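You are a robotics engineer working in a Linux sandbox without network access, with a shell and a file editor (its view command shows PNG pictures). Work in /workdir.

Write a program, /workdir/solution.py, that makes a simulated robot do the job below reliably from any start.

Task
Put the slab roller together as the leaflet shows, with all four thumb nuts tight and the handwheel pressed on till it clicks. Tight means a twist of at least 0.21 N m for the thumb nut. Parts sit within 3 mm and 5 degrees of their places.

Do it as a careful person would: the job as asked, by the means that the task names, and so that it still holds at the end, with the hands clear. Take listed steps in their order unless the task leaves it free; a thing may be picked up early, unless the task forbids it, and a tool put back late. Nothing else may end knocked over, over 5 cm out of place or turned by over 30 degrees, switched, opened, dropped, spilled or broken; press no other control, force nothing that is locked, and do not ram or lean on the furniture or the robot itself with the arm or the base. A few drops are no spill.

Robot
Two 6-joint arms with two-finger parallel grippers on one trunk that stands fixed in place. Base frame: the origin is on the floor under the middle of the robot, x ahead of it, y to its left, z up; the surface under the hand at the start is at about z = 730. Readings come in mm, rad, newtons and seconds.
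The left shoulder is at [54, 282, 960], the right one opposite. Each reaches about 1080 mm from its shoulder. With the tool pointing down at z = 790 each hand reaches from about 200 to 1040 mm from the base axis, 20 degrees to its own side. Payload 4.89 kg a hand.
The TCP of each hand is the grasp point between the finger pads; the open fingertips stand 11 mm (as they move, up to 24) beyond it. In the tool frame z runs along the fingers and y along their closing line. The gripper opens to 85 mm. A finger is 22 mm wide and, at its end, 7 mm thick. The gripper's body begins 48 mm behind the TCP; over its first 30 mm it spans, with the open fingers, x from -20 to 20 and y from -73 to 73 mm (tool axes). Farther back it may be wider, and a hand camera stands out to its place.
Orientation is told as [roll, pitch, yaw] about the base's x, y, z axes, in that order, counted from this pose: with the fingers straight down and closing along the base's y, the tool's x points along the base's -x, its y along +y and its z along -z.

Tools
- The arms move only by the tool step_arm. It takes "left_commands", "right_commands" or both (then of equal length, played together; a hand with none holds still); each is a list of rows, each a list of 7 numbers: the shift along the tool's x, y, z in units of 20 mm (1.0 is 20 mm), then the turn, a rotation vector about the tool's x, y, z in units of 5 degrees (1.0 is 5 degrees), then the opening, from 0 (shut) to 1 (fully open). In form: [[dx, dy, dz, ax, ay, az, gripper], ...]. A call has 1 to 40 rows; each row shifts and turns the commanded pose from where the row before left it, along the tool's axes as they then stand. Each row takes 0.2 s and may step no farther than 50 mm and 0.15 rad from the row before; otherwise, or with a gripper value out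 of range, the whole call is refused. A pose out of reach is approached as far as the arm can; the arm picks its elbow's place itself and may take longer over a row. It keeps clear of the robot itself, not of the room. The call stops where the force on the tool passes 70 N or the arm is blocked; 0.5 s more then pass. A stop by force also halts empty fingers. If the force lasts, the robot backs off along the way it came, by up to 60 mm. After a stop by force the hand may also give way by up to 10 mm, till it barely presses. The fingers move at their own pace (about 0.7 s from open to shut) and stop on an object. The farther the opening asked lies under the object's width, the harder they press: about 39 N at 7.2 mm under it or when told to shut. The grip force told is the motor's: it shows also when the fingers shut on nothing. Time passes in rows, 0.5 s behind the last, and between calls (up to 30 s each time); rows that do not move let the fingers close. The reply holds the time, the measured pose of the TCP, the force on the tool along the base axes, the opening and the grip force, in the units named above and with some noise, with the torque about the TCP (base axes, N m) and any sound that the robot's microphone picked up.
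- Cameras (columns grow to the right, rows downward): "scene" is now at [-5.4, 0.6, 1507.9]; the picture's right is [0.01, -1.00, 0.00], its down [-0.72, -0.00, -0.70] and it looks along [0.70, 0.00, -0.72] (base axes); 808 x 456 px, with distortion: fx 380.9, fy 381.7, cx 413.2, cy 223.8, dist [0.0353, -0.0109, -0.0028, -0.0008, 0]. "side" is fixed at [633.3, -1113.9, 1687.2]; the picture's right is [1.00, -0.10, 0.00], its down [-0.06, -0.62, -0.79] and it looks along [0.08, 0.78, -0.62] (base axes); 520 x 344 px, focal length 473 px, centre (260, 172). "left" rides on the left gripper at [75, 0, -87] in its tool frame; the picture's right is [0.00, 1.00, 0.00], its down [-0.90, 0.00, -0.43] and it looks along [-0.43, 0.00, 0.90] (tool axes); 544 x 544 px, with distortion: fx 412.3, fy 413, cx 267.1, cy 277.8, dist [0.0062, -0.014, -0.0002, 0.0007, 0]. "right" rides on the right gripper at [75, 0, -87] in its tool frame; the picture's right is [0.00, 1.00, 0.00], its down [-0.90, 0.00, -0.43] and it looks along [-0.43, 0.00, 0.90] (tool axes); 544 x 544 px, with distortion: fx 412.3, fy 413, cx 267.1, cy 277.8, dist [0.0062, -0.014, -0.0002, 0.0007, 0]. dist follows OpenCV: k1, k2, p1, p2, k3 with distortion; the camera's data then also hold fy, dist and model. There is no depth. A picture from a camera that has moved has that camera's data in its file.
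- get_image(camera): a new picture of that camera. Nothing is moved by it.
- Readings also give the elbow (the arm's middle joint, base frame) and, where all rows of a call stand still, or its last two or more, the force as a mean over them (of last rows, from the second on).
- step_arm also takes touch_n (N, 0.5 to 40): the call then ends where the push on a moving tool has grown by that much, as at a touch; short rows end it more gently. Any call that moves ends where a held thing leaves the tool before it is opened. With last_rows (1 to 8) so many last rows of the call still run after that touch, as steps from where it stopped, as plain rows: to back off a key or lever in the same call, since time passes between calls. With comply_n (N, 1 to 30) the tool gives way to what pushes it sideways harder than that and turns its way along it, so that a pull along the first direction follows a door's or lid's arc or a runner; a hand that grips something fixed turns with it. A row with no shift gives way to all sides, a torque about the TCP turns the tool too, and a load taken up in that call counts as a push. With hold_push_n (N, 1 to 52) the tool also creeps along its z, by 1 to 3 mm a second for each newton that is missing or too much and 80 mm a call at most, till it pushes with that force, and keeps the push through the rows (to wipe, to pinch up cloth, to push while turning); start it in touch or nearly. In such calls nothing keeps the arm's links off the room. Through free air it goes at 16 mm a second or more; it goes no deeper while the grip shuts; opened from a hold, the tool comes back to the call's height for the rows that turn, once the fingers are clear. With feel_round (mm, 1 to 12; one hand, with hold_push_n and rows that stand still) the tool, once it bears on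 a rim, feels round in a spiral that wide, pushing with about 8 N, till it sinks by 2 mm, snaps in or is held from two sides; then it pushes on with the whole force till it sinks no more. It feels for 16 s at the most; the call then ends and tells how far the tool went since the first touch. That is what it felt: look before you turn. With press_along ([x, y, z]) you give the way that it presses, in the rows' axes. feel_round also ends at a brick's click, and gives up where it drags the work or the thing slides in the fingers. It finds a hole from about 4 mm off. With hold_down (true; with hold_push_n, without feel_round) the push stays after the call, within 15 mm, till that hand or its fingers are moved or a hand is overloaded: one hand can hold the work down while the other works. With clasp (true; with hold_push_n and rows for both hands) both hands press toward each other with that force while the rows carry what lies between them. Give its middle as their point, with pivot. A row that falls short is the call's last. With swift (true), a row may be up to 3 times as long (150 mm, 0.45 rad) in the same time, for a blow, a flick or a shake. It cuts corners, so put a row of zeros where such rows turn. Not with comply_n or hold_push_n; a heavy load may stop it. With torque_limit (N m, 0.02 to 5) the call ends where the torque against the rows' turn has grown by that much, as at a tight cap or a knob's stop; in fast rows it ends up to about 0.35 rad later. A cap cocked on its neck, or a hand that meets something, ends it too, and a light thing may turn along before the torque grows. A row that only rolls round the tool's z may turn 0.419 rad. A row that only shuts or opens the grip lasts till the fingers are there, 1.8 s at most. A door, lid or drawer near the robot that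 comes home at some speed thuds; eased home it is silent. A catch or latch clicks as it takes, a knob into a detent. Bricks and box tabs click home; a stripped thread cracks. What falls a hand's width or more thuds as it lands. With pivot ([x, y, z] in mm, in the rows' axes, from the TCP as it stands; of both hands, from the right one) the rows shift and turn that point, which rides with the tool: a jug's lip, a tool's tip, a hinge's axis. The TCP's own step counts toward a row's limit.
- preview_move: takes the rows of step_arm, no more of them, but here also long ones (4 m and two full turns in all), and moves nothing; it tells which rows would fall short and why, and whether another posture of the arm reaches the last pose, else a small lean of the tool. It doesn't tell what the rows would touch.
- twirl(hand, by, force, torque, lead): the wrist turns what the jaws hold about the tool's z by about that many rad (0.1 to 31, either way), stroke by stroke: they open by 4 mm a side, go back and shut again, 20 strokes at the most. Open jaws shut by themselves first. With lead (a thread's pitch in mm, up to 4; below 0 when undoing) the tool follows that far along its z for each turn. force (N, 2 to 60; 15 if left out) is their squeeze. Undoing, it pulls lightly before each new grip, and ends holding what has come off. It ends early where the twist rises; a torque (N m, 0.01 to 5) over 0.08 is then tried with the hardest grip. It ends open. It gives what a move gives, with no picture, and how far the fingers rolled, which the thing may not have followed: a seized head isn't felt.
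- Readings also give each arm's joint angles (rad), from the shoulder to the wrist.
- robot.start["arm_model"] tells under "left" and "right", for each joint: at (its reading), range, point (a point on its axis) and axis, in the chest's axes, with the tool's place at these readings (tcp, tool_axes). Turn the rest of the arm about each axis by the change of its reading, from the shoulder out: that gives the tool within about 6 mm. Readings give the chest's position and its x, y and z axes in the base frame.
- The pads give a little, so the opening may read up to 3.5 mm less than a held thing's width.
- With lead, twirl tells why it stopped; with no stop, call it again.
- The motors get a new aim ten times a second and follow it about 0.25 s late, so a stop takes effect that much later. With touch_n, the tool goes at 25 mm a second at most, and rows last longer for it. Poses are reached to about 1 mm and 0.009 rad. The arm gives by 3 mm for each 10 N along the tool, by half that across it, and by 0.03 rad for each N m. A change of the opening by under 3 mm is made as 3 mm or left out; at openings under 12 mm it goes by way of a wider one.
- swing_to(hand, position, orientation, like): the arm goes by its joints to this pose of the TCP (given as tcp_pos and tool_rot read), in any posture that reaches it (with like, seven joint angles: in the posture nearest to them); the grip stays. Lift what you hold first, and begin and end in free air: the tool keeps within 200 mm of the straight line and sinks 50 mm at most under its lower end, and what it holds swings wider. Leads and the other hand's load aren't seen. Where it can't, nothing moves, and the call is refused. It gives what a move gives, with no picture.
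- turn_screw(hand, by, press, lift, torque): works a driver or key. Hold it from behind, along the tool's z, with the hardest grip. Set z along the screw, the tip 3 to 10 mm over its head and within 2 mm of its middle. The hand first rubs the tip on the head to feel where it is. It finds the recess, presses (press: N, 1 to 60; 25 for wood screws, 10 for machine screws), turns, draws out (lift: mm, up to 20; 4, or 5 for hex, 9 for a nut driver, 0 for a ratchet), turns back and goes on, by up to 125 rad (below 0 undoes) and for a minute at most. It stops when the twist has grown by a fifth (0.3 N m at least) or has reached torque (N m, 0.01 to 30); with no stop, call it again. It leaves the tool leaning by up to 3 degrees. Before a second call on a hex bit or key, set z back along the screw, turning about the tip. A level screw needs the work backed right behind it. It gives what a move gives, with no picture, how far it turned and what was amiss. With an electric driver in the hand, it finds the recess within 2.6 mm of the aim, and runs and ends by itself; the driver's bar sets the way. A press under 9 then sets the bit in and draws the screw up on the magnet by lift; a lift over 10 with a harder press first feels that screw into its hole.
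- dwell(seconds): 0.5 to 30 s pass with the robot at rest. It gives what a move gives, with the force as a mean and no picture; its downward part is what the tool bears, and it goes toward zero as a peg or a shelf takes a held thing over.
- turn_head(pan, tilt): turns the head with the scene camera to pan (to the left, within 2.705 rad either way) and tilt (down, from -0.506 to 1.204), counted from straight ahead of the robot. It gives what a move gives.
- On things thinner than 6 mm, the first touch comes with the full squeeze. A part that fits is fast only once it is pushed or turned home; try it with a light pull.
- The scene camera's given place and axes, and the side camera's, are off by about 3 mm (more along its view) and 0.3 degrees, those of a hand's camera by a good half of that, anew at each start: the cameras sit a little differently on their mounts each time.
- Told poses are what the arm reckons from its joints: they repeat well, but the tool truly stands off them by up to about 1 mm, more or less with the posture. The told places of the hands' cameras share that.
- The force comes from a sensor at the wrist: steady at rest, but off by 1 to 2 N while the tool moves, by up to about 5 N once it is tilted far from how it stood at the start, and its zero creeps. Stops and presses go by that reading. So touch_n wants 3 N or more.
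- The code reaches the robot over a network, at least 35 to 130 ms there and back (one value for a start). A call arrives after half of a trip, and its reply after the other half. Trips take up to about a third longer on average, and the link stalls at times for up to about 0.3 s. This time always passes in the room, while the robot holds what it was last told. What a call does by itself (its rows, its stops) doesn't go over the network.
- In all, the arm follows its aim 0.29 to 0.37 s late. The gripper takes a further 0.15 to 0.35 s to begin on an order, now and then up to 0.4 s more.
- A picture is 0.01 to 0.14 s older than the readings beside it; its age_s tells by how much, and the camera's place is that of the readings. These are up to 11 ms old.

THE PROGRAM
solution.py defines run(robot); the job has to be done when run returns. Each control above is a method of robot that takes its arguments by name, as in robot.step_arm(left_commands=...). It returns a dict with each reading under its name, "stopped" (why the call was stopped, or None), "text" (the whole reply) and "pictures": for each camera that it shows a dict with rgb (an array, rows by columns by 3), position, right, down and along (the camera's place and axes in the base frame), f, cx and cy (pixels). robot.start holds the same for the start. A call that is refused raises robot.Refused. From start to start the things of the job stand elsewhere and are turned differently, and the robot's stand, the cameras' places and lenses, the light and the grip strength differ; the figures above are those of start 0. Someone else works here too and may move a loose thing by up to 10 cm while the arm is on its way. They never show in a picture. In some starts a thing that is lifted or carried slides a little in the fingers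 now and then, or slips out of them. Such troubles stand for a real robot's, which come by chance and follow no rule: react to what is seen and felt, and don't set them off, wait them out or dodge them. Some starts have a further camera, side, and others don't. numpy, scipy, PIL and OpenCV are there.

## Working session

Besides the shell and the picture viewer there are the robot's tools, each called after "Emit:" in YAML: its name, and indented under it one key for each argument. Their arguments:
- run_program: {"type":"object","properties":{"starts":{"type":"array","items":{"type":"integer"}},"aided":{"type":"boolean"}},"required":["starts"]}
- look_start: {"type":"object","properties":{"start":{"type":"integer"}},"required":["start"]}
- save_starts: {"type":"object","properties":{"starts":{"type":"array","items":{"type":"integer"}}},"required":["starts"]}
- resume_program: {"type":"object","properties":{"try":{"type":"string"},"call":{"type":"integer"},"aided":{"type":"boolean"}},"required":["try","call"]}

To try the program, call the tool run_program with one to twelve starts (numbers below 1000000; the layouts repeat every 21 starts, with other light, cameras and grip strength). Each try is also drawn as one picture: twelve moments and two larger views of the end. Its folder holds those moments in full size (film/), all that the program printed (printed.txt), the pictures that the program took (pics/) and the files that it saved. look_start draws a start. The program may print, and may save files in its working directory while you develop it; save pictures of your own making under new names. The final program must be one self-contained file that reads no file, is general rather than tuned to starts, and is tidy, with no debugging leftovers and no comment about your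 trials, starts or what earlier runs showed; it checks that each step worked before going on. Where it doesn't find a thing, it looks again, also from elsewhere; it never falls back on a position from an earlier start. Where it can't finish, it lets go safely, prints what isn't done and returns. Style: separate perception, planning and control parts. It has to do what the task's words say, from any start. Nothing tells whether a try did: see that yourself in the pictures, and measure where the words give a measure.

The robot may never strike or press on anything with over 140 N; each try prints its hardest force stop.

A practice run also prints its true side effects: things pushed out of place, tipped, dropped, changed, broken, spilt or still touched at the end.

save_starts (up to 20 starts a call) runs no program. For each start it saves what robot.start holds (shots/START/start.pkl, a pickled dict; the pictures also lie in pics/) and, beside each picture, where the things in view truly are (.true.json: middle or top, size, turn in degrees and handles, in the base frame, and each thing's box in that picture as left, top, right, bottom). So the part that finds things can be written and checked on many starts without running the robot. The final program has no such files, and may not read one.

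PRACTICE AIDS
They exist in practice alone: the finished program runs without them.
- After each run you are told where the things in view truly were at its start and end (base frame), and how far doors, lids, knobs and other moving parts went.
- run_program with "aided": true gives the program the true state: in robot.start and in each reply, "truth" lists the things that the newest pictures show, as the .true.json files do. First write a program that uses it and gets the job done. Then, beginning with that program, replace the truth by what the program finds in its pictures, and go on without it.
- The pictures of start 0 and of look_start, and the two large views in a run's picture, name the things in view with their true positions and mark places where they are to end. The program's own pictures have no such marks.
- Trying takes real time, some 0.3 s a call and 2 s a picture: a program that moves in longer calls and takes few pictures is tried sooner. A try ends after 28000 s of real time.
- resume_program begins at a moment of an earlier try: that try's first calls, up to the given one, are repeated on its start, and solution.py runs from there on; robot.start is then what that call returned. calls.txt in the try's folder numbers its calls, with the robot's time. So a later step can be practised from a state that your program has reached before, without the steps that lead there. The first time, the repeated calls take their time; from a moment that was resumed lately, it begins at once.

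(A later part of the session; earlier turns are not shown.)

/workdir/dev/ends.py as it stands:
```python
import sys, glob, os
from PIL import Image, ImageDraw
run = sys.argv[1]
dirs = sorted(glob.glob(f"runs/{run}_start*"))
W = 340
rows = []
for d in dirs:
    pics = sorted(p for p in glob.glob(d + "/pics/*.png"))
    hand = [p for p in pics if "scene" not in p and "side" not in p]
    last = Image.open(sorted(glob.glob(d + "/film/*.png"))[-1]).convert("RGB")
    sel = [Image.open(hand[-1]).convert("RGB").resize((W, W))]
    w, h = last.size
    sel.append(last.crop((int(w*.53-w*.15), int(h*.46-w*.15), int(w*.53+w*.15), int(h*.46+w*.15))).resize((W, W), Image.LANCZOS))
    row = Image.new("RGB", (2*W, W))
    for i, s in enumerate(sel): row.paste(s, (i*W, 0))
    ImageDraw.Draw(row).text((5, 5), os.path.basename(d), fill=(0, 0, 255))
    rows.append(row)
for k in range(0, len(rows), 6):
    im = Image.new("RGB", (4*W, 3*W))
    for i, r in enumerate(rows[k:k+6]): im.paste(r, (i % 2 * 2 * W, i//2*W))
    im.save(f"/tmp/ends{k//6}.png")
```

View /tmp/ends0.png

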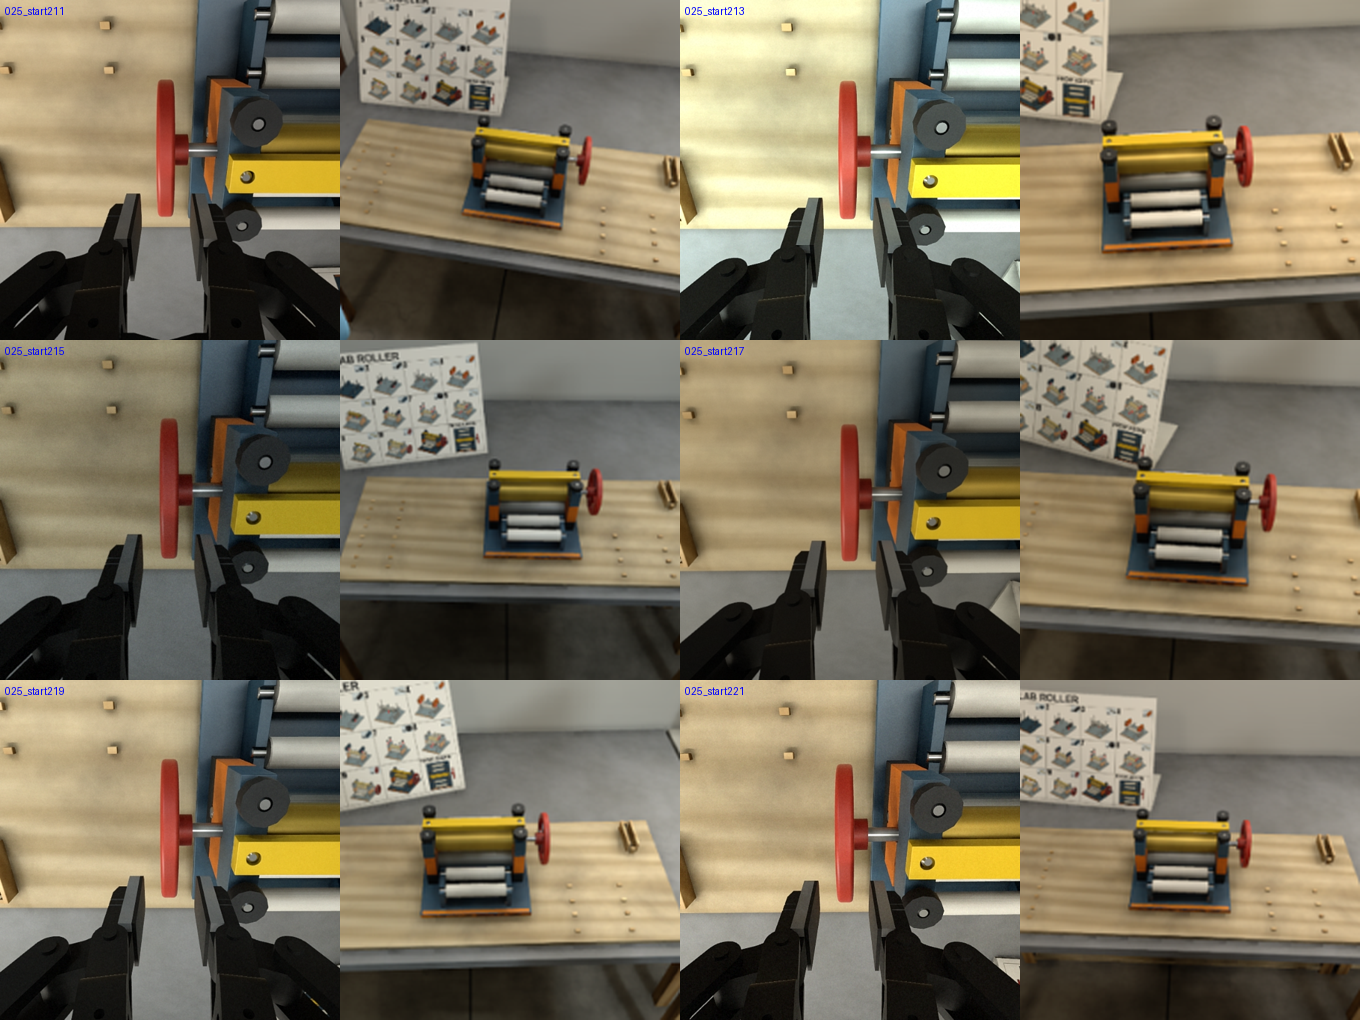

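View /tmp/ends1.png

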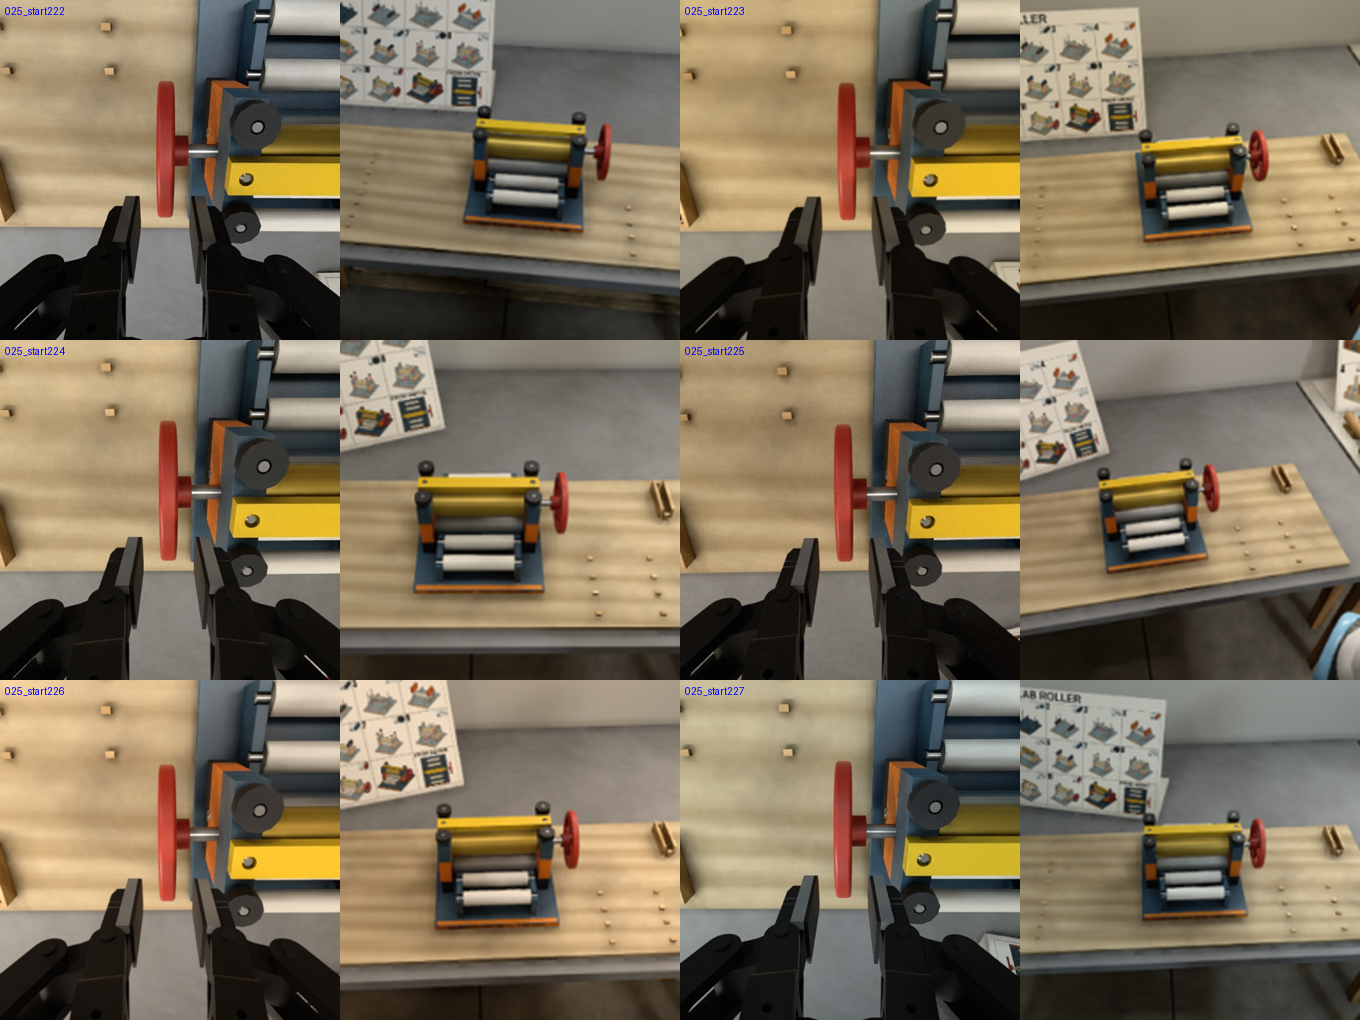

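Emit:
run_program:
  starts: [228,229,230,1866,2896,4031,5003,31337,77777,123456,424242,999001]

```text
start 228: the program ran to its end; ended at 1457 s after 466 calls; force stops 0; side effects: none; picture: runs/026_start228/film.png
truly, at the start (base frame, mm): lower bearing block middle [598.0, 173.0, 758.0], turned -90.0 degrees; lower bearing block middle [733.0, 173.0, 758.0], turned -90.0 degrees; gap block middle [598.0, 226.0, 767.0], turned -90.0 degrees; gap block middle [733.0, 226.0, 767.0], turned -90.0 degrees; bearing cap middle [534.0, 67.0, 767.0], turned 1.0 degrees; bearing cap middle [733.0, 279.0, 767.0], turned -90.0 degrees; plain roller middle [559.0, -247.0, 764.0], turned -180.0 degrees; driven roller middle [634.0, -267.0, 764.0], turned -180.0 degrees; feed roller middle [564.0, 387.0, 755.0], turned -180.0 degrees; feed roller middle [626.0, 387.0, 755.0], turned -180.0 degrees; feed roller middle [688.0, 387.0, 755.0], turned -180.0 degrees; feed roller middle [750.0, 387.0, 755.0], turned -180.0 degrees; guard bar middle [698.0, -236.0, 748.0], turned -97.0 degrees; thumb nut middle [888.0, 42.0, 738.0], turned -54.0 degrees; thumb nut middle [880.0, -224.0, 738.0], turned -52.0 degrees; thumb nut middle [880.0, -65.0, 738.0], turned 24.0 degrees
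truly, at the end (base frame, mm): lower bearing block middle [709.0, -79.0, 772.0], turned -90.0 degrees; lower bearing block middle [709.0, 105.0, 772.0], turned 91.0 degrees; gap block middle [709.0, -79.0, 813.0], turned -90.0 degrees; gap block middle [709.0, 106.0, 813.0], turned -90.0 degrees; bearing cap middle [709.0, -79.0, 864.0], turned -90.0 degrees; bearing cap middle [708.0, 106.0, 864.0], turned -90.0 degrees; plain roller middle [708.0, 13.0, 787.0], turned 180.0 degrees; driven roller middle [708.0, -7.0, 838.0], turned -180.0 degrees; feed roller middle [653.0, 12.0, 796.0], turned 0.0 degrees; feed roller middle [764.0, 13.0, 796.0], turned -180.0 degrees; feed roller middle [609.0, 13.0, 796.0], turned -180.0 degrees; feed roller middle [808.0, 13.0, 796.0], turned 0.0 degrees; guard bar middle [708.0, 13.0, 885.0], turned -90.0 degrees; thumb nut middle [744.0, 105.0, 887.0], turned -68.0 degrees; thumb nut middle [672.0, 105.0, 887.0], turned -86.0 degrees; thumb nut middle [744.0, -79.0, 887.0], turned -10.0 degrees
Trying again: the gap block has left the fingers
Trying again: the thumb nut has left the fingers
Done: the slab roller is together.

start 229: the program ran to its end; ended at 1451 s after 432 calls; force stops 0; side effects: none; picture: runs/026_start229/film.png
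truly, at the start (base frame, mm): lower bearing block middle [415.0, 135.0, 758.0], turned -8.0 degrees; lower bearing block middle [633.0, 173.0, 758.0], turned -90.0 degrees; gap block middle [513.0, 199.0, 767.0], turned 159.0 degrees; gap block middle [633.0, 226.0, 767.0], turned -90.0 degrees; bearing cap middle [498.0, 279.0, 767.0], turned -90.0 degrees; bearing cap middle [741.0, 361.0, 767.0], turned -153.0 degrees; plain roller middle [459.0, -247.0, 764.0], turned 180.0 degrees; driven roller middle [534.0, -267.0, 764.0], turned 180.0 degrees; feed roller middle [464.0, 387.0, 755.0], turned 180.0 degrees; feed roller middle [526.0, 387.0, 755.0], turned 180.0 degrees; feed roller middle [588.0, 387.0, 755.0], turned 180.0 degrees; feed roller middle [650.0, 387.0, 755.0], turned 180.0 degrees; guard bar middle [600.0, -255.0, 748.0], turned -90.0 degrees; thumb nut middle [783.0, -111.0, 738.0], turned -147.0 degrees; thumb nut middle [697.0, -298.0, 750.0], turned -110.0 degrees; thumb nut middle [809.0, -58.0, 738.0], turned -50.0 degrees
truly, at the end (base frame, mm): lower bearing block middle [608.0, -79.0, 772.0], turned 90.0 degrees; lower bearing block middle [608.0, 105.0, 772.0], turned 90.0 degrees; gap block middle [608.0, -79.0, 813.0], turned -90.0 degrees; gap block middle [609.0, 105.0, 813.0], turned -90.0 degrees; bearing cap middle [608.0, -79.0, 864.0], turned -90.0 degrees; bearing cap middle [608.0, 105.0, 864.0], turned 90.0 degrees; plain roller middle [609.0, 13.0, 787.0], turned -180.0 degrees; driven roller middle [608.0, -7.0, 838.0], turned 0.0 degrees; feed roller middle [708.0, 13.0, 796.0], turned 180.0 degrees; feed roller middle [553.0, 12.0, 796.0], turned 0.0 degrees; feed roller middle [508.0, 12.0, 796.0], turned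 180.0 degrees; feed roller middle [664.0, 13.0, 796.0], turned -180.0 degrees; guard bar middle [608.0, 13.0, 885.0], turned -90.0 degrees; thumb nut middle [572.0, 105.0, 887.0], turned -167.0 degrees; thumb nut middle [644.0, -79.0, 887.0], turned 99.0 degrees; thumb nut middle [572.0, -79.0, 887.0], turned -69.0 degrees
Done: the slab roller is together.

start 230: the program ran to its end; ended at 1466 s after 444 calls; force stops 0; side effects: none; picture: runs/026_start230/film.png
truly, at the start (base frame, mm): lower bearing block middle [498.0, 173.0, 758.0], turned -90.0 degrees; lower bearing block middle [633.0, 173.0, 758.0], turned -90.0 degrees; gap block middle [484.0, 218.0, 767.0], turned -102.0 degrees; gap block middle [601.0, 242.0, 767.0], turned 104.0 degrees; bearing cap middle [417.0, 20.0, 767.0], turned 154.0 degrees; bearing cap middle [722.0, 374.0, 767.0], turned -172.0 degrees; plain roller middle [459.0, -247.0, 764.0], turned 180.0 degrees; driven roller middle [534.0, -268.0, 764.0], turned 180.0 degrees; feed roller middle [464.0, 387.0, 755.0], turned 180.0 degrees; feed roller middle [526.0, 387.0, 755.0], turned 180.0 degrees; feed roller middle [588.0, 387.0, 755.0], turned 180.0 degrees; feed roller middle [650.0, 387.0, 755.0], turned 180.0 degrees; guard bar middle [600.0, -255.0, 748.0], turned -90.0 degrees; thumb nut middle [809.0, 4.0, 738.0], turned -177.0 degrees; thumb nut middle [718.0, -266.0, 750.0], turned -6.0 degrees; thumb nut middle [778.0, -78.0, 738.0], turned 143.0 degrees
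truly, at the end (base frame, mm): lower bearing block middle [608.0, 106.0, 772.0], turned -90.0 degrees; lower bearing block middle [608.0, -79.0, 772.0], turned 90.0 degrees; gap block middle [608.0, -79.0, 813.0], turned -90.0 degrees; gap block middle [608.0, 105.0, 813.0], turned 90.0 degrees; bearing cap middle [608.0, -79.0, 864.0], turned 90.0 degrees; bearing cap middle [608.0, 105.0, 864.0], turned -90.0 degrees; plain roller middle [609.0, 12.0, 787.0], turned -180.0 degrees; driven roller middle [609.0, -7.0, 838.0], turned -180.0 degrees; feed roller middle [664.0, 13.0, 796.0], turned -180.0 degrees; feed roller middle [553.0, 14.0, 796.0], turned 0.0 degrees; feed roller middle [508.0, 13.0, 796.0], turned 180.0 degrees; feed roller middle [709.0, 13.0, 796.0], turned 180.0 degrees; guard bar middle [609.0, 13.0, 885.0], turned -90.0 degrees; thumb nut middle [572.0, -79.0, 887.0], turned 164.0 degrees; thumb nut middle [644.0, -79.0, 887.0], turned -90.0 degrees; thumb nut middle [572.0, 105.0, 887.0], turned -121.0 degrees
Trying again: the lower bearing block cannot be taken that way
Trying again: the thumb nut has left the fingers
Done: the slab roller is together.

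start 1866: the program ran to its end; ended at 1383 s after 424 calls; force stops 0; side effects: none; picture: runs/026_start1866/film.png
truly, at the start (base frame, mm): lower bearing block middle [598.0, 173.0, 758.0], turned -90.0 degrees; lower bearing block middle [733.0, 173.0, 758.0], turned -90.0 degrees; gap block middle [598.0, 226.0, 767.0], turned -90.0 degrees; gap block middle [733.0, 226.0, 767.0], turned -90.0 degrees; bearing cap middle [534.0, 67.0, 767.0], turned 1.0 degrees; bearing cap middle [733.0, 279.0, 767.0], turned -90.0 degrees; plain roller middle [559.0, -247.0, 764.0], turned 180.0 degrees; driven roller middle [634.0, -268.0, 764.0], turned 180.0 degrees; feed roller middle [564.0, 387.0, 755.0], turned 180.0 degrees; feed roller middle [626.0, 387.0, 755.0], turned 180.0 degrees; feed roller middle [688.0, 387.0, 755.0], turned 180.0 degrees; feed roller middle [750.0, 387.0, 755.0], turned 180.0 degrees; guard bar middle [698.0, -236.0, 748.0], turned -98.0 degrees; thumb nut middle [888.0, 42.0, 738.0], turned -54.0 degrees; thumb nut middle [880.0, -224.0, 738.0], turned -52.0 degrees; thumb nut middle [880.0, -65.0, 738.0], turned 24.0 degrees
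truly, at the end (base frame, mm): lower bearing block middle [708.0, -79.0, 772.0], turned -90.0 degrees; lower bearing block middle [708.0, 106.0, 772.0], turned 90.0 degrees; gap block middle [708.0, -79.0, 813.0], turned -90.0 degrees; gap block middle [709.0, 106.0, 813.0], turned -90.0 degrees; bearing cap middle [709.0, -79.0, 864.0], turned -90.0 degrees; bearing cap middle [709.0, 105.0, 864.0], turned -90.0 degrees; plain roller middle [708.0, 13.0, 787.0], turned 180.0 degrees; driven roller middle [709.0, -6.0, 838.0], turned 180.0 degrees; feed roller middle [652.0, 12.0, 796.0], turned 0.0 degrees; feed roller middle [764.0, 13.0, 796.0], turned -180.0 degrees; feed roller middle [609.0, 13.0, 796.0], turned 180.0 degrees; feed roller middle [808.0, 12.0, 796.0], turned 180.0 degrees; guard bar middle [708.0, 12.0, 885.0], turned -90.0 degrees; thumb nut middle [744.0, 105.0, 887.0], turned -93.0 degrees; thumb nut middle [672.0, 105.0, 887.0], turned -72.0 degrees; thumb nut middle [744.0, -79.0, 887.0], turned -8.0 degrees
Done: the slab roller is together.

start 2896: the program ran to its end; ended at 1440 s after 425 calls; force stops 0; side effects: none; picture: runs/026_start2896/film.png
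truly, at the start (base frame, mm): lower bearing block middle [415.0, 135.0, 758.0], turned -8.0 degrees; lower bearing block middle [633.0, 173.0, 758.0], turned -90.0 degrees; gap block middle [513.0, 199.0, 767.0], turned 159.0 degrees; gap block middle [633.0, 226.0, 767.0], turned -90.0 degrees; bearing cap middle [498.0, 279.0, 767.0], turned -90.0 degrees; bearing cap middle [741.0, 361.0, 767.0], turned -153.0 degrees; plain roller middle [459.0, -247.0, 764.0], turned 180.0 degrees; driven roller middle [534.0, -267.0, 764.0], turned 180.0 degrees; feed roller middle [464.0, 387.0, 755.0], turned 180.0 degrees; feed roller middle [526.0, 387.0, 755.0], turned 180.0 degrees; feed roller middle [588.0, 387.0, 755.0], turned 180.0 degrees; feed roller middle [650.0, 387.0, 755.0], turned 180.0 degrees; guard bar middle [600.0, -255.0, 748.0], turned -90.0 degrees; thumb nut middle [783.0, -111.0, 738.0], turned -147.0 degrees; thumb nut middle [697.0, -298.0, 750.0], turned -110.0 degrees; thumb nut middle [809.0, -58.0, 738.0], turned -50.0 degrees
truly, at the end (base frame, mm): lower bearing block middle [608.0, -79.0, 772.0], turned 90.0 degrees; lower bearing block middle [609.0, 105.0, 772.0], turned 90.0 degrees; gap block middle [608.0, -80.0, 813.0], turned -90.0 degrees; gap block middle [608.0, 106.0, 813.0], turned -90.0 degrees; bearing cap middle [609.0, -79.0, 864.0], turned -90.0 degrees; bearing cap middle [608.0, 106.0, 864.0], turned 90.0 degrees; plain roller middle [609.0, 13.0, 787.0], turned 180.0 degrees; driven roller middle [608.0, -8.0, 838.0], turned 0.0 degrees; feed roller middle [552.0, 13.0, 796.0], turned 0.0 degrees; feed roller middle [664.0, 13.0, 796.0], turned -180.0 degrees; feed roller middle [508.0, 12.0, 796.0], turned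 -180.0 degrees; feed roller middle [708.0, 13.0, 796.0], turned -180.0 degrees; guard bar middle [608.0, 13.0, 885.0], turned -90.0 degrees; thumb nut middle [644.0, -79.0, 887.0], turned -167.0 degrees; thumb nut middle [572.0, 105.0, 887.0], turned -157.0 degrees; thumb nut middle [572.0, -79.0, 887.0], turned -85.0 degrees
Done: the slab roller is together.

start 4031: the program ran to its end; ended at 1417 s after 413 calls; force stops 0; side effects: none; picture: runs/026_start4031/film.png
truly, at the start (base frame, mm): lower bearing block middle [498.0, 173.0, 758.0], turned -90.0 degrees; lower bearing block middle [633.0, 173.0, 758.0], turned -90.0 degrees; gap block middle [484.0, 218.0, 767.0], turned -102.0 degrees; gap block middle [601.0, 242.0, 767.0], turned 104.0 degrees; bearing cap middle [417.0, 20.0, 767.0], turned 154.0 degrees; bearing cap middle [722.0, 374.0, 767.0], turned -172.0 degrees; plain roller middle [459.0, -247.0, 764.0], turned 180.0 degrees; driven roller middle [534.0, -268.0, 764.0], turned 180.0 degrees; feed roller middle [464.0, 387.0, 755.0], turned 180.0 degrees; feed roller middle [526.0, 387.0, 755.0], turned 180.0 degrees; feed roller middle [588.0, 387.0, 755.0], turned 180.0 degrees; feed roller middle [650.0, 387.0, 755.0], turned 180.0 degrees; guard bar middle [600.0, -255.0, 748.0], turned -90.0 degrees; thumb nut middle [809.0, 4.0, 738.0], turned -177.0 degrees; thumb nut middle [718.0, -266.0, 750.0], turned -6.0 degrees; thumb nut middle [778.0, -78.0, 738.0], turned 143.0 degrees
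truly, at the end (base frame, mm): lower bearing block middle [609.0, 105.0, 772.0], turned -91.0 degrees; lower bearing block middle [608.0, -79.0, 772.0], turned 89.0 degrees; gap block middle [608.0, -79.0, 813.0], turned -90.0 degrees; gap block middle [609.0, 105.0, 813.0], turned 90.0 degrees; bearing cap middle [608.0, -79.0, 864.0], turned 90.0 degrees; bearing cap middle [608.0, 105.0, 864.0], turned -90.0 degrees; plain roller middle [609.0, 13.0, 787.0], turned 180.0 degrees; driven roller middle [608.0, -7.0, 838.0], turned 0.0 degrees; feed roller middle [552.0, 13.0, 796.0], turned 0.0 degrees; feed roller middle [664.0, 13.0, 796.0], turned 180.0 degrees; feed roller middle [509.0, 13.0, 796.0], turned 180.0 degrees; feed roller middle [707.0, 13.0, 796.0], turned 180.0 degrees; guard bar middle [608.0, 13.0, 885.0], turned -90.0 degrees; thumb nut middle [572.0, -79.0, 887.0], turned 157.0 degrees; thumb nut middle [644.0, -79.0, 887.0], turned -87.0 degrees; thumb nut middle [644.0, 105.0, 887.0], turned 116.0 degrees
Done: the slab roller is together.

start 5003: the program ran to its end; ended at 1460 s after 427 calls; force stops 0; side effects: none; picture: runs/026_start5003/film.png
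truly, at the start (base frame, mm): lower bearing block middle [598.0, 73.0, 758.0], turned -90.0 degrees; lower bearing block middle [733.0, 73.0, 758.0], turned -90.0 degrees; gap block middle [598.0, 126.0, 767.0], turned -90.0 degrees; gap block middle [733.0, 126.0, 767.0], turned -90.0 degrees; bearing cap middle [598.0, 179.0, 767.0], turned -90.0 degrees; bearing cap middle [733.0, 179.0, 767.0], turned -90.0 degrees; plain roller middle [559.0, -347.0, 764.0], turned -180.0 degrees; driven roller middle [634.0, -367.0, 764.0], turned -180.0 degrees; feed roller middle [564.0, 287.0, 755.0], turned -180.0 degrees; feed roller middle [626.0, 287.0, 755.0], turned -180.0 degrees; feed roller middle [688.0, 287.0, 755.0], turned -180.0 degrees; feed roller middle [750.0, 287.0, 755.0], turned -180.0 degrees; guard bar middle [700.0, -355.0, 748.0], turned -90.0 degrees; thumb nut middle [884.0, -188.0, 738.0], turned -42.0 degrees; thumb nut middle [743.0, -390.0, 750.0], turned 161.0 degrees; thumb nut middle [885.0, -5.0, 738.0], turned -98.0 degrees
truly, at the end (base frame, mm): lower bearing block middle [708.0, -179.0, 772.0], turned 90.0 degrees; lower bearing block middle [709.0, 5.0, 772.0], turned 90.0 degrees; gap block middle [708.0, -179.0, 813.0], turned -90.0 degrees; gap block middle [709.0, 6.0, 813.0], turned -90.0 degrees; bearing cap middle [708.0, -179.0, 864.0], turned -90.0 degrees; bearing cap middle [709.0, 6.0, 864.0], turned -90.0 degrees; plain roller middle [708.0, -86.0, 787.0], turned 180.0 degrees; driven roller middle [708.0, -106.0, 838.0], turned 0.0 degrees; feed roller middle [653.0, -86.0, 796.0], turned 0.0 degrees; feed roller middle [765.0, -86.0, 796.0], turned -180.0 degrees; feed roller middle [609.0, -87.0, 796.0],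 turned -180.0 degrees; feed roller middle [809.0, -87.0, 796.0], turned 180.0 degrees; guard bar middle [709.0, -87.0, 885.0], turned -90.0 degrees; thumb nut middle [672.0, -179.0, 887.0], turned -66.0 degrees; thumb nut middle [672.0, 5.0, 887.0], turned 150.0 degrees; thumb nut middle [744.0, 6.0, 887.0], turned -91.0 degrees
Done: the slab roller is together.

start 31337: the program ran to its end; ended at 1477 s after 437 calls; force stops 0; side effects: none; picture: runs/026_start31337/film.png
truly, at the start (base frame, mm): lower bearing block middle [598.0, 73.0, 758.0], turned -90.0 degrees; lower bearing block middle [733.0, 73.0, 758.0], turned -90.0 degrees; gap block middle [598.0, 126.0, 767.0], turned -90.0 degrees; gap block middle [733.0, 126.0, 767.0], turned -90.0 degrees; bearing cap middle [598.0, 179.0, 767.0], turned -90.0 degrees; bearing cap middle [733.0, 179.0, 767.0], turned -90.0 degrees; plain roller middle [559.0, -347.0, 764.0], turned -180.0 degrees; driven roller middle [634.0, -367.0, 764.0], turned -180.0 degrees; feed roller middle [564.0, 287.0, 755.0], turned -180.0 degrees; feed roller middle [626.0, 287.0, 755.0], turned -180.0 degrees; feed roller middle [688.0, 287.0, 755.0], turned -180.0 degrees; feed roller middle [750.0, 287.0, 755.0], turned -180.0 degrees; guard bar middle [700.0, -355.0, 748.0], turned -90.0 degrees; thumb nut middle [884.0, -188.0, 738.0], turned -42.0 degrees; thumb nut middle [743.0, -390.0, 750.0], turned 161.0 degrees; thumb nut middle [885.0, -5.0, 738.0], turned -98.0 degrees
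truly, at the end (base frame, mm): lower bearing block middle [709.0, -179.0, 772.0], turned 90.0 degrees; lower bearing block middle [708.0, 6.0, 772.0], turned 89.0 degrees; gap block middle [709.0, -179.0, 813.0], turned -90.0 degrees; gap block middle [708.0, 6.0, 813.0], turned -90.0 degrees; bearing cap middle [708.0, -179.0, 864.0], turned -90.0 degrees; bearing cap middle [708.0, 5.0, 864.0], turned -90.0 degrees; plain roller middle [709.0, -87.0, 787.0], turned -180.0 degrees; driven roller middle [708.0, -106.0, 838.0], turned 180.0 degrees; feed roller middle [764.0, -86.0, 796.0], turned -180.0 degrees; feed roller middle [652.0, -86.0, 796.0], turned 0.0 degrees; feed roller middle [608.0, -87.0, 796.0], turned -180.0 degrees; feed roller middle [808.0, -88.0, 796.0], turned 180.0 degrees; guard bar middle [708.0, -87.0, 885.0], turned -90.0 degrees; thumb nut middle [672.0, -178.0, 887.0], turned -69.0 degrees; thumb nut middle [672.0, 6.0, 887.0], turned 161.0 degrees; thumb nut middle [744.0, 6.0, 887.0], turned -87.0 degrees
Done: the slab roller is together.

start 77777: the program ran to its end; ended at 1489 s after 473 calls; force stops 0; side effects: none; picture: runs/026_start77777/film.png
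truly, at the start (base frame, mm): lower bearing block middle [416.0, 169.0, 758.0], turned -8.0 degrees; lower bearing block middle [633.0, 173.0, 758.0], turned -90.0 degrees; gap block middle [498.0, 226.0, 767.0], turned -90.0 degrees; gap block middle [633.0, 226.0, 767.0], turned -90.0 degrees; bearing cap middle [444.0, 25.0, 767.0], turned 179.0 degrees; bearing cap middle [707.0, 394.0, 767.0], turned 11.0 degrees; plain roller middle [459.0, -247.0, 764.0], turned 180.0 degrees; driven roller middle [534.0, -267.0, 764.0], turned 180.0 degrees; feed roller middle [464.0, 387.0, 755.0], turned 180.0 degrees; feed roller middle [526.0, 387.0, 755.0], turned 180.0 degrees; feed roller middle [588.0, 387.0, 755.0], turned 180.0 degrees; feed roller middle [650.0, 387.0, 755.0], turned 180.0 degrees; guard bar middle [600.0, -255.0, 748.0], turned -90.0 degrees; thumb nut middle [799.0, 5.0, 738.0], turned -27.0 degrees; thumb nut middle [774.0, -275.0, 742.0], turned -26.0 degrees; thumb nut middle [778.0, -189.0, 743.0], turned -90.0 degrees
truly, at the end (base frame, mm): lower bearing block middle [608.0, -79.0, 772.0], turned 91.0 degrees; lower bearing block middle [609.0, 105.0, 772.0], turned 90.0 degrees; gap block middle [608.0, -79.0, 813.0], turned -90.0 degrees; gap block middle [609.0, 105.0, 813.0], turned -90.0 degrees; bearing cap middle [608.0, -79.0, 864.0], turned 90.0 degrees; bearing cap middle [609.0, 105.0, 864.0], turned 90.0 degrees; plain roller middle [608.0, 14.0, 787.0], turned 180.0 degrees; driven roller middle [608.0, -7.0, 838.0], turned 180.0 degrees; feed roller middle [553.0, 12.0, 796.0], turned 0.0 degrees; feed roller middle [664.0, 14.0, 796.0], turned 180.0 degrees; feed roller middle [508.0, 12.0, 796.0], turned 180.0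 degrees; feed roller middle [708.0, 12.0, 796.0], turned 180.0 degrees; guard bar middle [608.0, 13.0, 885.0], turned -90.0 degrees; thumb nut middle [644.0, -79.0, 887.0], turned -78.0 degrees; thumb nut middle [572.0, 105.0, 887.0], turned -54.0 degrees; thumb nut middle [644.0, 105.0, 887.0], turned 69.0 degrees
Trying again: the thumb nut is not where it was
Done: the slab roller is together.

start 123456: the program ran to its end; ended at 1392 s after 434 calls; force stops 0; side effects: none; picture: runs/026_start123456/film.png
truly, at the start (base frame, mm): lower bearing block middle [598.0, 173.0, 758.0], turned -90.0 degrees; lower bearing block middle [733.0, 173.0, 758.0], turned -90.0 degrees; gap block middle [598.0, 226.0, 767.0], turned -90.0 degrees; gap block middle [733.0, 226.0, 767.0], turned -90.0 degrees; bearing cap middle [534.0, 67.0, 767.0], turned 1.0 degrees; bearing cap middle [733.0, 279.0, 767.0], turned -90.0 degrees; plain roller middle [559.0, -247.0, 764.0], turned 180.0 degrees; driven roller middle [634.0, -268.0, 764.0], turned 180.0 degrees; feed roller middle [564.0, 387.0, 755.0], turned 180.0 degrees; feed roller middle [626.0, 387.0, 755.0], turned 180.0 degrees; feed roller middle [688.0, 387.0, 755.0], turned 180.0 degrees; feed roller middle [750.0, 387.0, 755.0], turned 180.0 degrees; guard bar middle [698.0, -236.0, 748.0], turned -98.0 degrees; thumb nut middle [888.0, 42.0, 738.0], turned -54.0 degrees; thumb nut middle [880.0, -224.0, 738.0], turned -52.0 degrees; thumb nut middle [880.0, -65.0, 738.0], turned 24.0 degrees
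truly, at the end (base frame, mm): lower bearing block middle [708.0, -79.0, 772.0], turned -90.0 degrees; lower bearing block middle [708.0, 105.0, 772.0], turned 90.0 degrees; gap block middle [709.0, -79.0, 813.0], turned 90.0 degrees; gap block middle [709.0, 106.0, 813.0], turned 90.0 degrees; bearing cap middle [708.0, -79.0, 864.0], turned -90.0 degrees; bearing cap middle [708.0, 105.0, 864.0], turned -90.0 degrees; plain roller middle [709.0, 12.0, 787.0], turned 180.0 degrees; driven roller middle [708.0, -7.0, 838.0], turned 180.0 degrees; feed roller middle [653.0, 13.0, 796.0], turned 0.0 degrees; feed roller middle [808.0, 14.0, 796.0], turned -180.0 degrees; feed roller middle [609.0, 13.0, 796.0], turned -180.0 degrees; feed roller middle [764.0, 12.0, 796.0], turned 180.0 degrees; guard bar middle [708.0, 13.0, 885.0], turned -90.0 degrees; thumb nut middle [744.0, 105.0, 887.0], turned -74.0 degrees; thumb nut middle [744.0, -79.0, 887.0], turned -84.0 degrees; thumb nut middle [672.0, 105.0, 887.0], turned -2.0 degrees
Trying again: the gap block has left the fingers
Done: the slab roller is together.

start 424242: the program ran to its end; ended at 1559 s after 493 calls; force stops 0; side effects: none; picture: runs/026_start424242/film.png
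truly, at the start (base frame, mm): lower bearing block middle [667.0, 105.0, 758.0], turned 89.0 degrees; lower bearing block middle [783.0, 123.0, 758.0], turned -90.0 degrees; gap block middle [648.0, 176.0, 767.0], turned -90.0 degrees; gap block middle [572.0, 54.0, 767.0], turned 157.0 degrees; bearing cap middle [885.0, 353.0, 767.0], turned 9.0 degrees; bearing cap middle [783.0, 229.0, 767.0], turned -90.0 degrees; plain roller middle [609.0, -297.0, 764.0], turned 180.0 degrees; driven roller middle [684.0, -317.0, 764.0], turned 180.0 degrees; feed roller middle [614.0, 337.0, 755.0], turned 180.0 degrees; feed roller middle [676.0, 337.0, 755.0], turned 180.0 degrees; feed roller middle [738.0, 337.0, 755.0], turned 180.0 degrees; feed roller middle [800.0, 337.0, 755.0], turned 180.0 degrees; guard bar middle [750.0, -305.0, 748.0], turned -90.0 degrees; thumb nut middle [808.0, -215.0, 750.0], turned 90.0 degrees; thumb nut middle [799.0, -299.0, 750.0], turned 57.0 degrees; thumb nut middle [923.0, 19.0, 742.0], turned 70.0 degrees
truly, at the end (base frame, mm): lower bearing block middle [758.0, -129.0, 772.0], turned 90.0 degrees; lower bearing block middle [758.0, 55.0, 772.0], turned 90.0 degrees; gap block middle [758.0, 56.0, 813.0], turned -90.0 degrees; gap block middle [758.0, -129.0, 813.0], turned 90.0 degrees; bearing cap middle [758.0, 56.0, 864.0], turned -90.0 degrees; bearing cap middle [758.0, -129.0, 864.0], turned -90.0 degrees; plain roller middle [758.0, -36.0, 787.0], turned -180.0 degrees; driven roller middle [758.0, -56.0, 838.0], turned -180.0 degrees; feed roller middle [703.0, -37.0, 796.0], turned 0.0 degrees; feed roller middle [814.0, -38.0, 796.0], turned 0.0 degrees; feed roller middle [658.0, -38.0, 796.0], turned 180.0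 degrees; feed roller middle [858.0, -38.0, 796.0], turned 180.0 degrees; guard bar middle [758.0, -36.0, 885.0], turned -90.0 degrees; thumb nut middle [794.0, -129.0, 887.0], turned 81.0 degrees; thumb nut middle [722.0, -129.0, 887.0], turned -6.0 degrees; thumb nut middle [794.0, 55.0, 887.0], turned -126.0 degrees
Trying again: the thumb nut cannot be taken that way
Done: the slab roller is together.

start 999001: the program ran to its end; ended at 1576 s after 489 calls; force stops 0; side effects: none; picture: runs/026_start999001/film.png
truly, at the start (base frame, mm): lower bearing block middle [474.0, 36.0, 758.0], turned -34.0 degrees; lower bearing block middle [683.0, 73.0, 758.0], turned -90.0 degrees; gap block middle [469.0, -86.0, 767.0], turned -27.0 degrees; gap block middle [613.0, 141.0, 767.0], turned -88.0 degrees; bearing cap middle [548.0, 179.0, 767.0], turned -90.0 degrees; bearing cap middle [760.0, 256.0, 767.0], turned -159.0 degrees; plain roller middle [509.0, -347.0, 764.0], turned 180.0 degrees; driven roller middle [584.0, -367.0, 764.0], turned 180.0 degrees; feed roller middle [514.0, 287.0, 755.0], turned 180.0 degrees; feed roller middle [576.0, 287.0, 755.0], turned 180.0 degrees; feed roller middle [638.0, 287.0, 755.0], turned 180.0 degrees; feed roller middle [700.0, 287.0, 755.0], turned 180.0 degrees; guard bar middle [650.0, -355.0, 748.0], turned -90.0 degrees; thumb nut middle [823.0, 5.0, 742.0], turned 74.0 degrees; thumb nut middle [717.0, -381.0, 750.0], turned 75.0 degrees; thumb nut middle [810.0, -234.0, 750.0], turned -33.0 degrees
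truly, at the end (base frame, mm): lower bearing block middle [658.0, -179.0, 772.0], turned -90.0 degrees; lower bearing block middle [658.0, 5.0, 772.0], turned 90.0 degrees; gap block middle [658.0, -179.0, 813.0], turned 90.0 degrees; gap block middle [658.0, 6.0, 813.0], turned -90.0 degrees; bearing cap middle [658.0, -179.0, 864.0], turned 90.0 degrees; bearing cap middle [658.0, 5.0, 864.0], turned -90.0 degrees; plain roller middle [658.0, -88.0, 787.0], turned 180.0 degrees; driven roller middle [658.0, -108.0, 838.0], turned 180.0 degrees; feed roller middle [714.0, -87.0, 796.0], turned -180.0 degrees; feed roller middle [558.0, -87.0, 796.0], turned 0.0 degrees; feed roller middle [758.0, -87.0, 796.0], turned 0.0 degrees; feed roller middle [602.0, -87.0, 796.0], turned 0.0 degrees; guard bar middle [658.0, -87.0, 885.0], turned -90.0 degrees; thumb nut middle [622.0, 5.0, 887.0], turned 36.0 degrees; thumb nut middle [694.0, -179.0, 887.0], turned 86.0 degrees; thumb nut middle [622.0, -179.0, 887.0], turned -133.0 degrees
Trying again: the gap block has left the fingers
Done: the slab roller is together.
```

```bash
cd /workdir; python dev/ends.py 026; for d in runs/026*; do echo $d $(grep -c twirl $d/calls.txt) $(cmp $d/solution.py solution.py && echo same); done; echo; echo "tries with a slip-out:"; grep -l "left the fingers" runs/02[456]_*/printed.txt | wc -l; cat runs/02[456]_*/printed.txt | sort | uniq -c | sort -rn; echo "tries with any retry:"; grep -l "Trying again" runs/02[456]_*/printed.txt | wc -l; python -c "
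print(sorted({s%21 for s in list(range(210,231))+[1866,2896,4031,5003,31337,77777,123456,424242,999001]}))"; grep -n "#" solution.py | grep -v -- "# ---\|# ===" | cut -c1-170
```

```text
runs/026_start123456 12 same
runs/026_start1866 12 same
runs/026_start228 12 same
runs/026_start229 12 same
runs/026_start230 12 same
runs/026_start2896 12 same
runs/026_start31337 12 same
runs/026_start4031 12 same
runs/026_start424242 12 same
runs/026_start5003 12 same
runs/026_start77777 12 same
runs/026_start999001 12 same

tries with a slip-out:
9
     30 Done: the slab roller is together.
      5 Trying again: the thumb nut has left the fingers
      4 Trying again: the gap block has left the fingers
      3 Trying again: the thumb nut cannot be taken that way
      3 Trying again: the fingers missed the thumb nut
      2 Trying again: the lower bearing block has left the fingers
      2 Trying again: the guard bar has left the fingers
      2 Trying again: the fingers missed the lower bearing block
      2 Trying again: the bearing cap has left the fingers
      1 Trying again: the thumb nut is not where it was
      1 Trying again: the lower bearing block has shifted too far in the fingers
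      1 Trying again: the lower bearing block cannot be taken that way
tries with any retry:
17
[0, 1, 2, 3, 4, 5, 6, 7, 8, 9, 10, 11, 12, 13, 14, 15, 16, 17, 18, 19, 20]
22:# Geometry.  Lengths are in mm, angles in rad; a pose is a 4 x 4 matrix.
250:# The kit.  The base's frame has its origin in the middle of the plate's top, x away from
251:# the orange strip and y to the left.  In its seat each part's axes lie along the base's.
524:# Perception.  Colours tell roughly where a thing is; its edges then tell exactly.
676:            # Blur acts on light, not on pixel values, so only there does an edge keep its place.
1112:        self.base, self.site, self.board = base, base, board  # board: its corners in the frame of site
1358:# Planning: which hand takes a part how, and by which way it gets there.
1364:FAST, GENTLE, SLOW = 45.0, 16.0, 5.0  # mm a row
1365:PARK = vec(380, 540, 1080)  # where the left hand waits; the right one does opposite
1367:# G is the tool's pose in the part's frame.  Till the fingers shut, the tool stands off it by cant.
1369:Stance = collections.namedtuple("Stance", "cost tool opening short")  # short: how far over its place a part is let go
1802:# Control: the arms, and the job's steps with their checks.
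1825:        self.plan, self.held = None, None  # while it holds a part: the plan for it, and its pose in the tool's frame
1918:NUT_TWIST = 0.4  # N m, well over what counts as tight
1919:MOST_PRESS = 29.0  # N; more would shove the whole machine
2285:    except Exception as trouble:  # whatever went wrong, the hands are to let go safely
```

View /tmp/ends0.png

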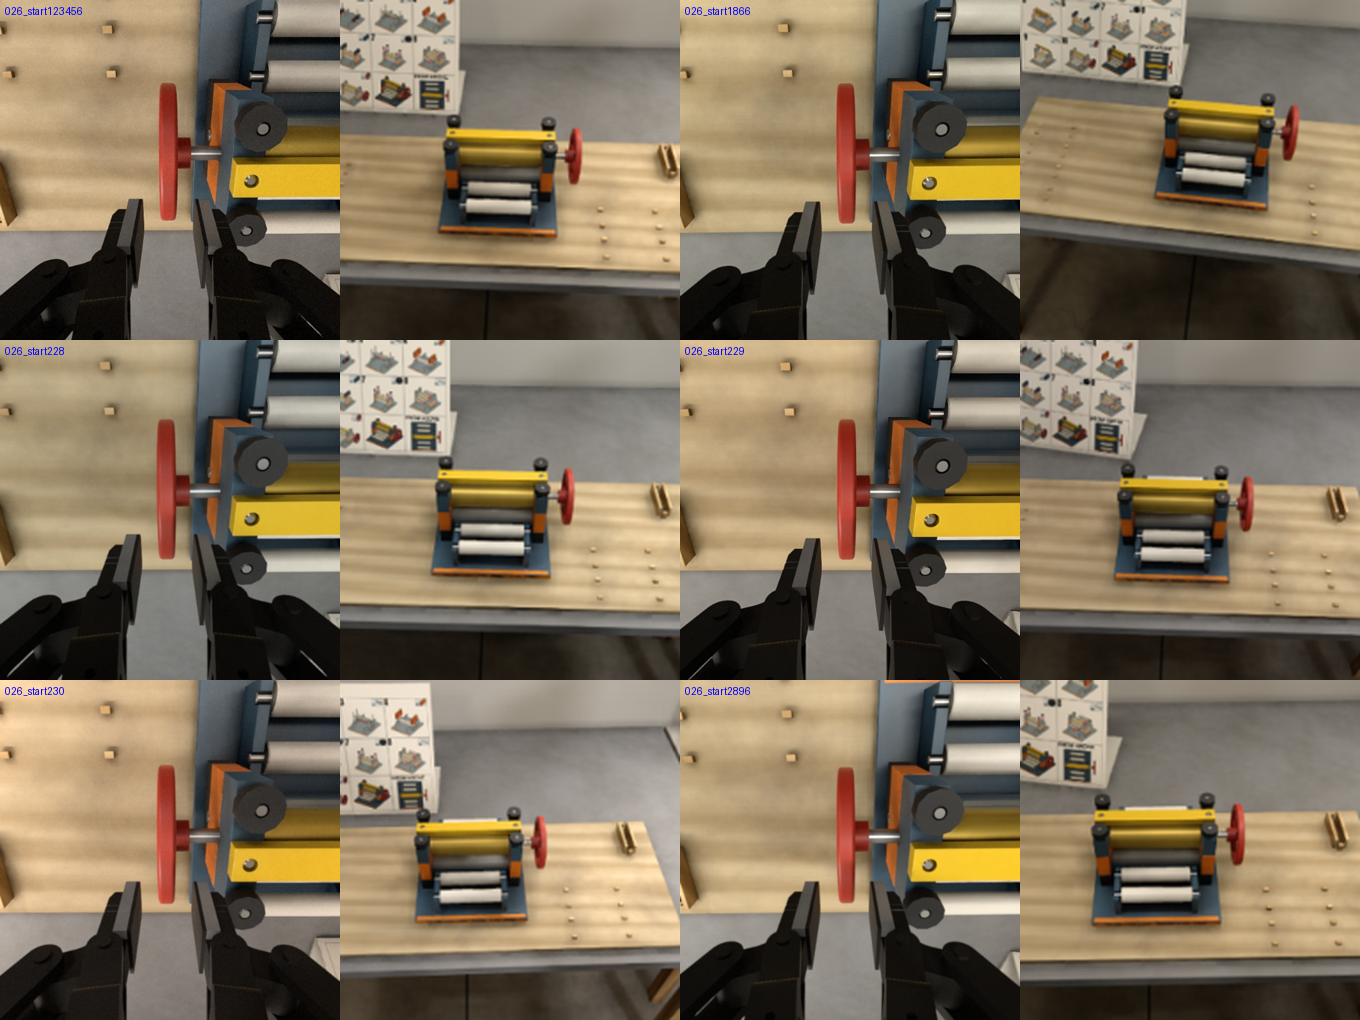

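View /tmp/ends1.png

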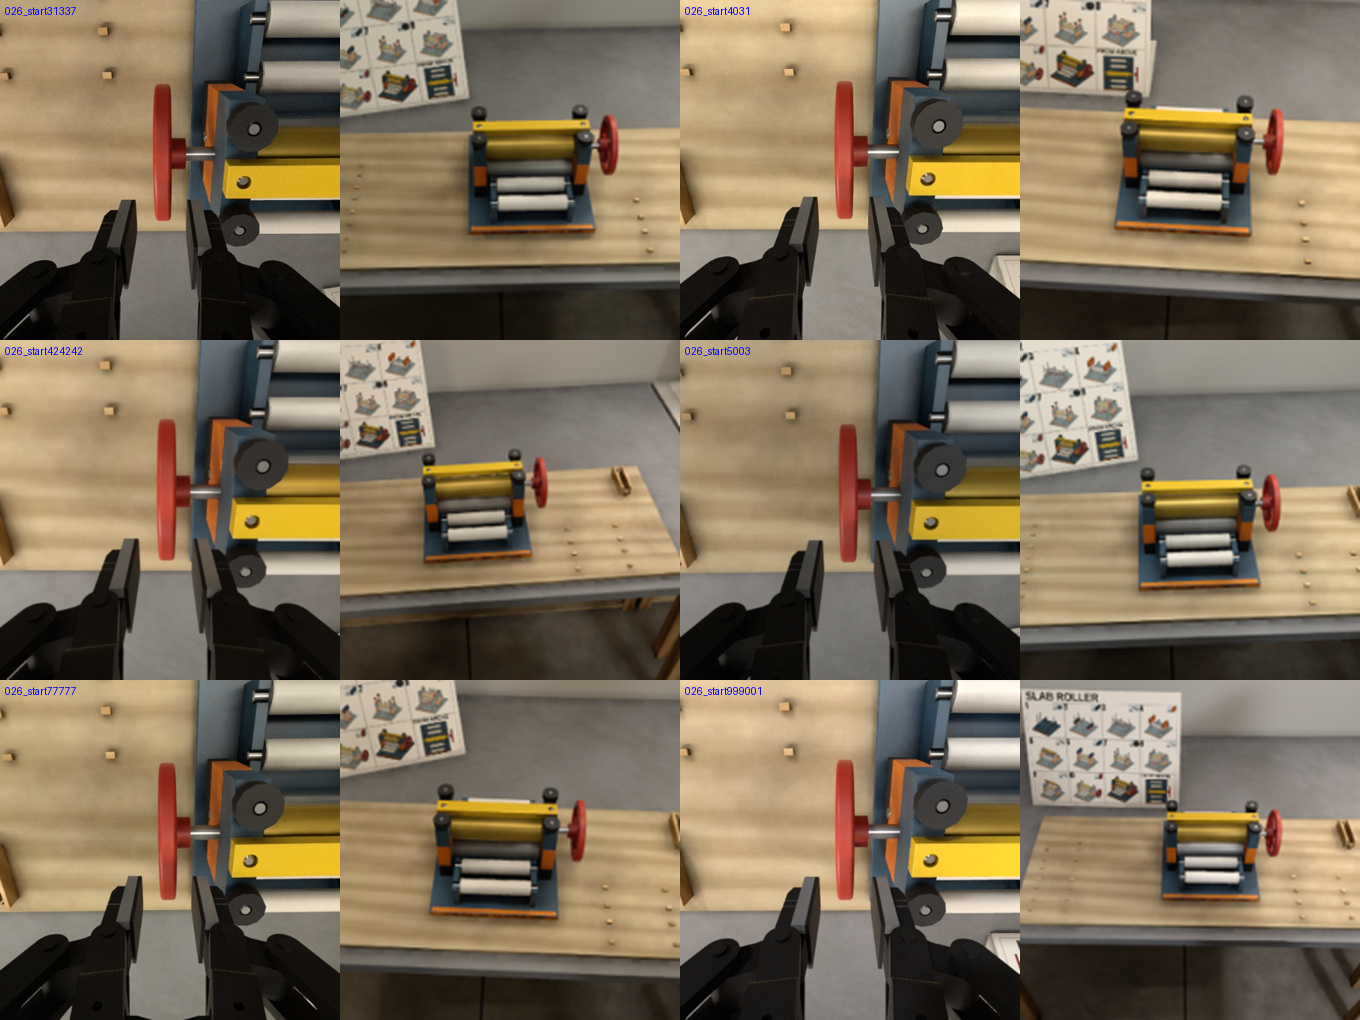

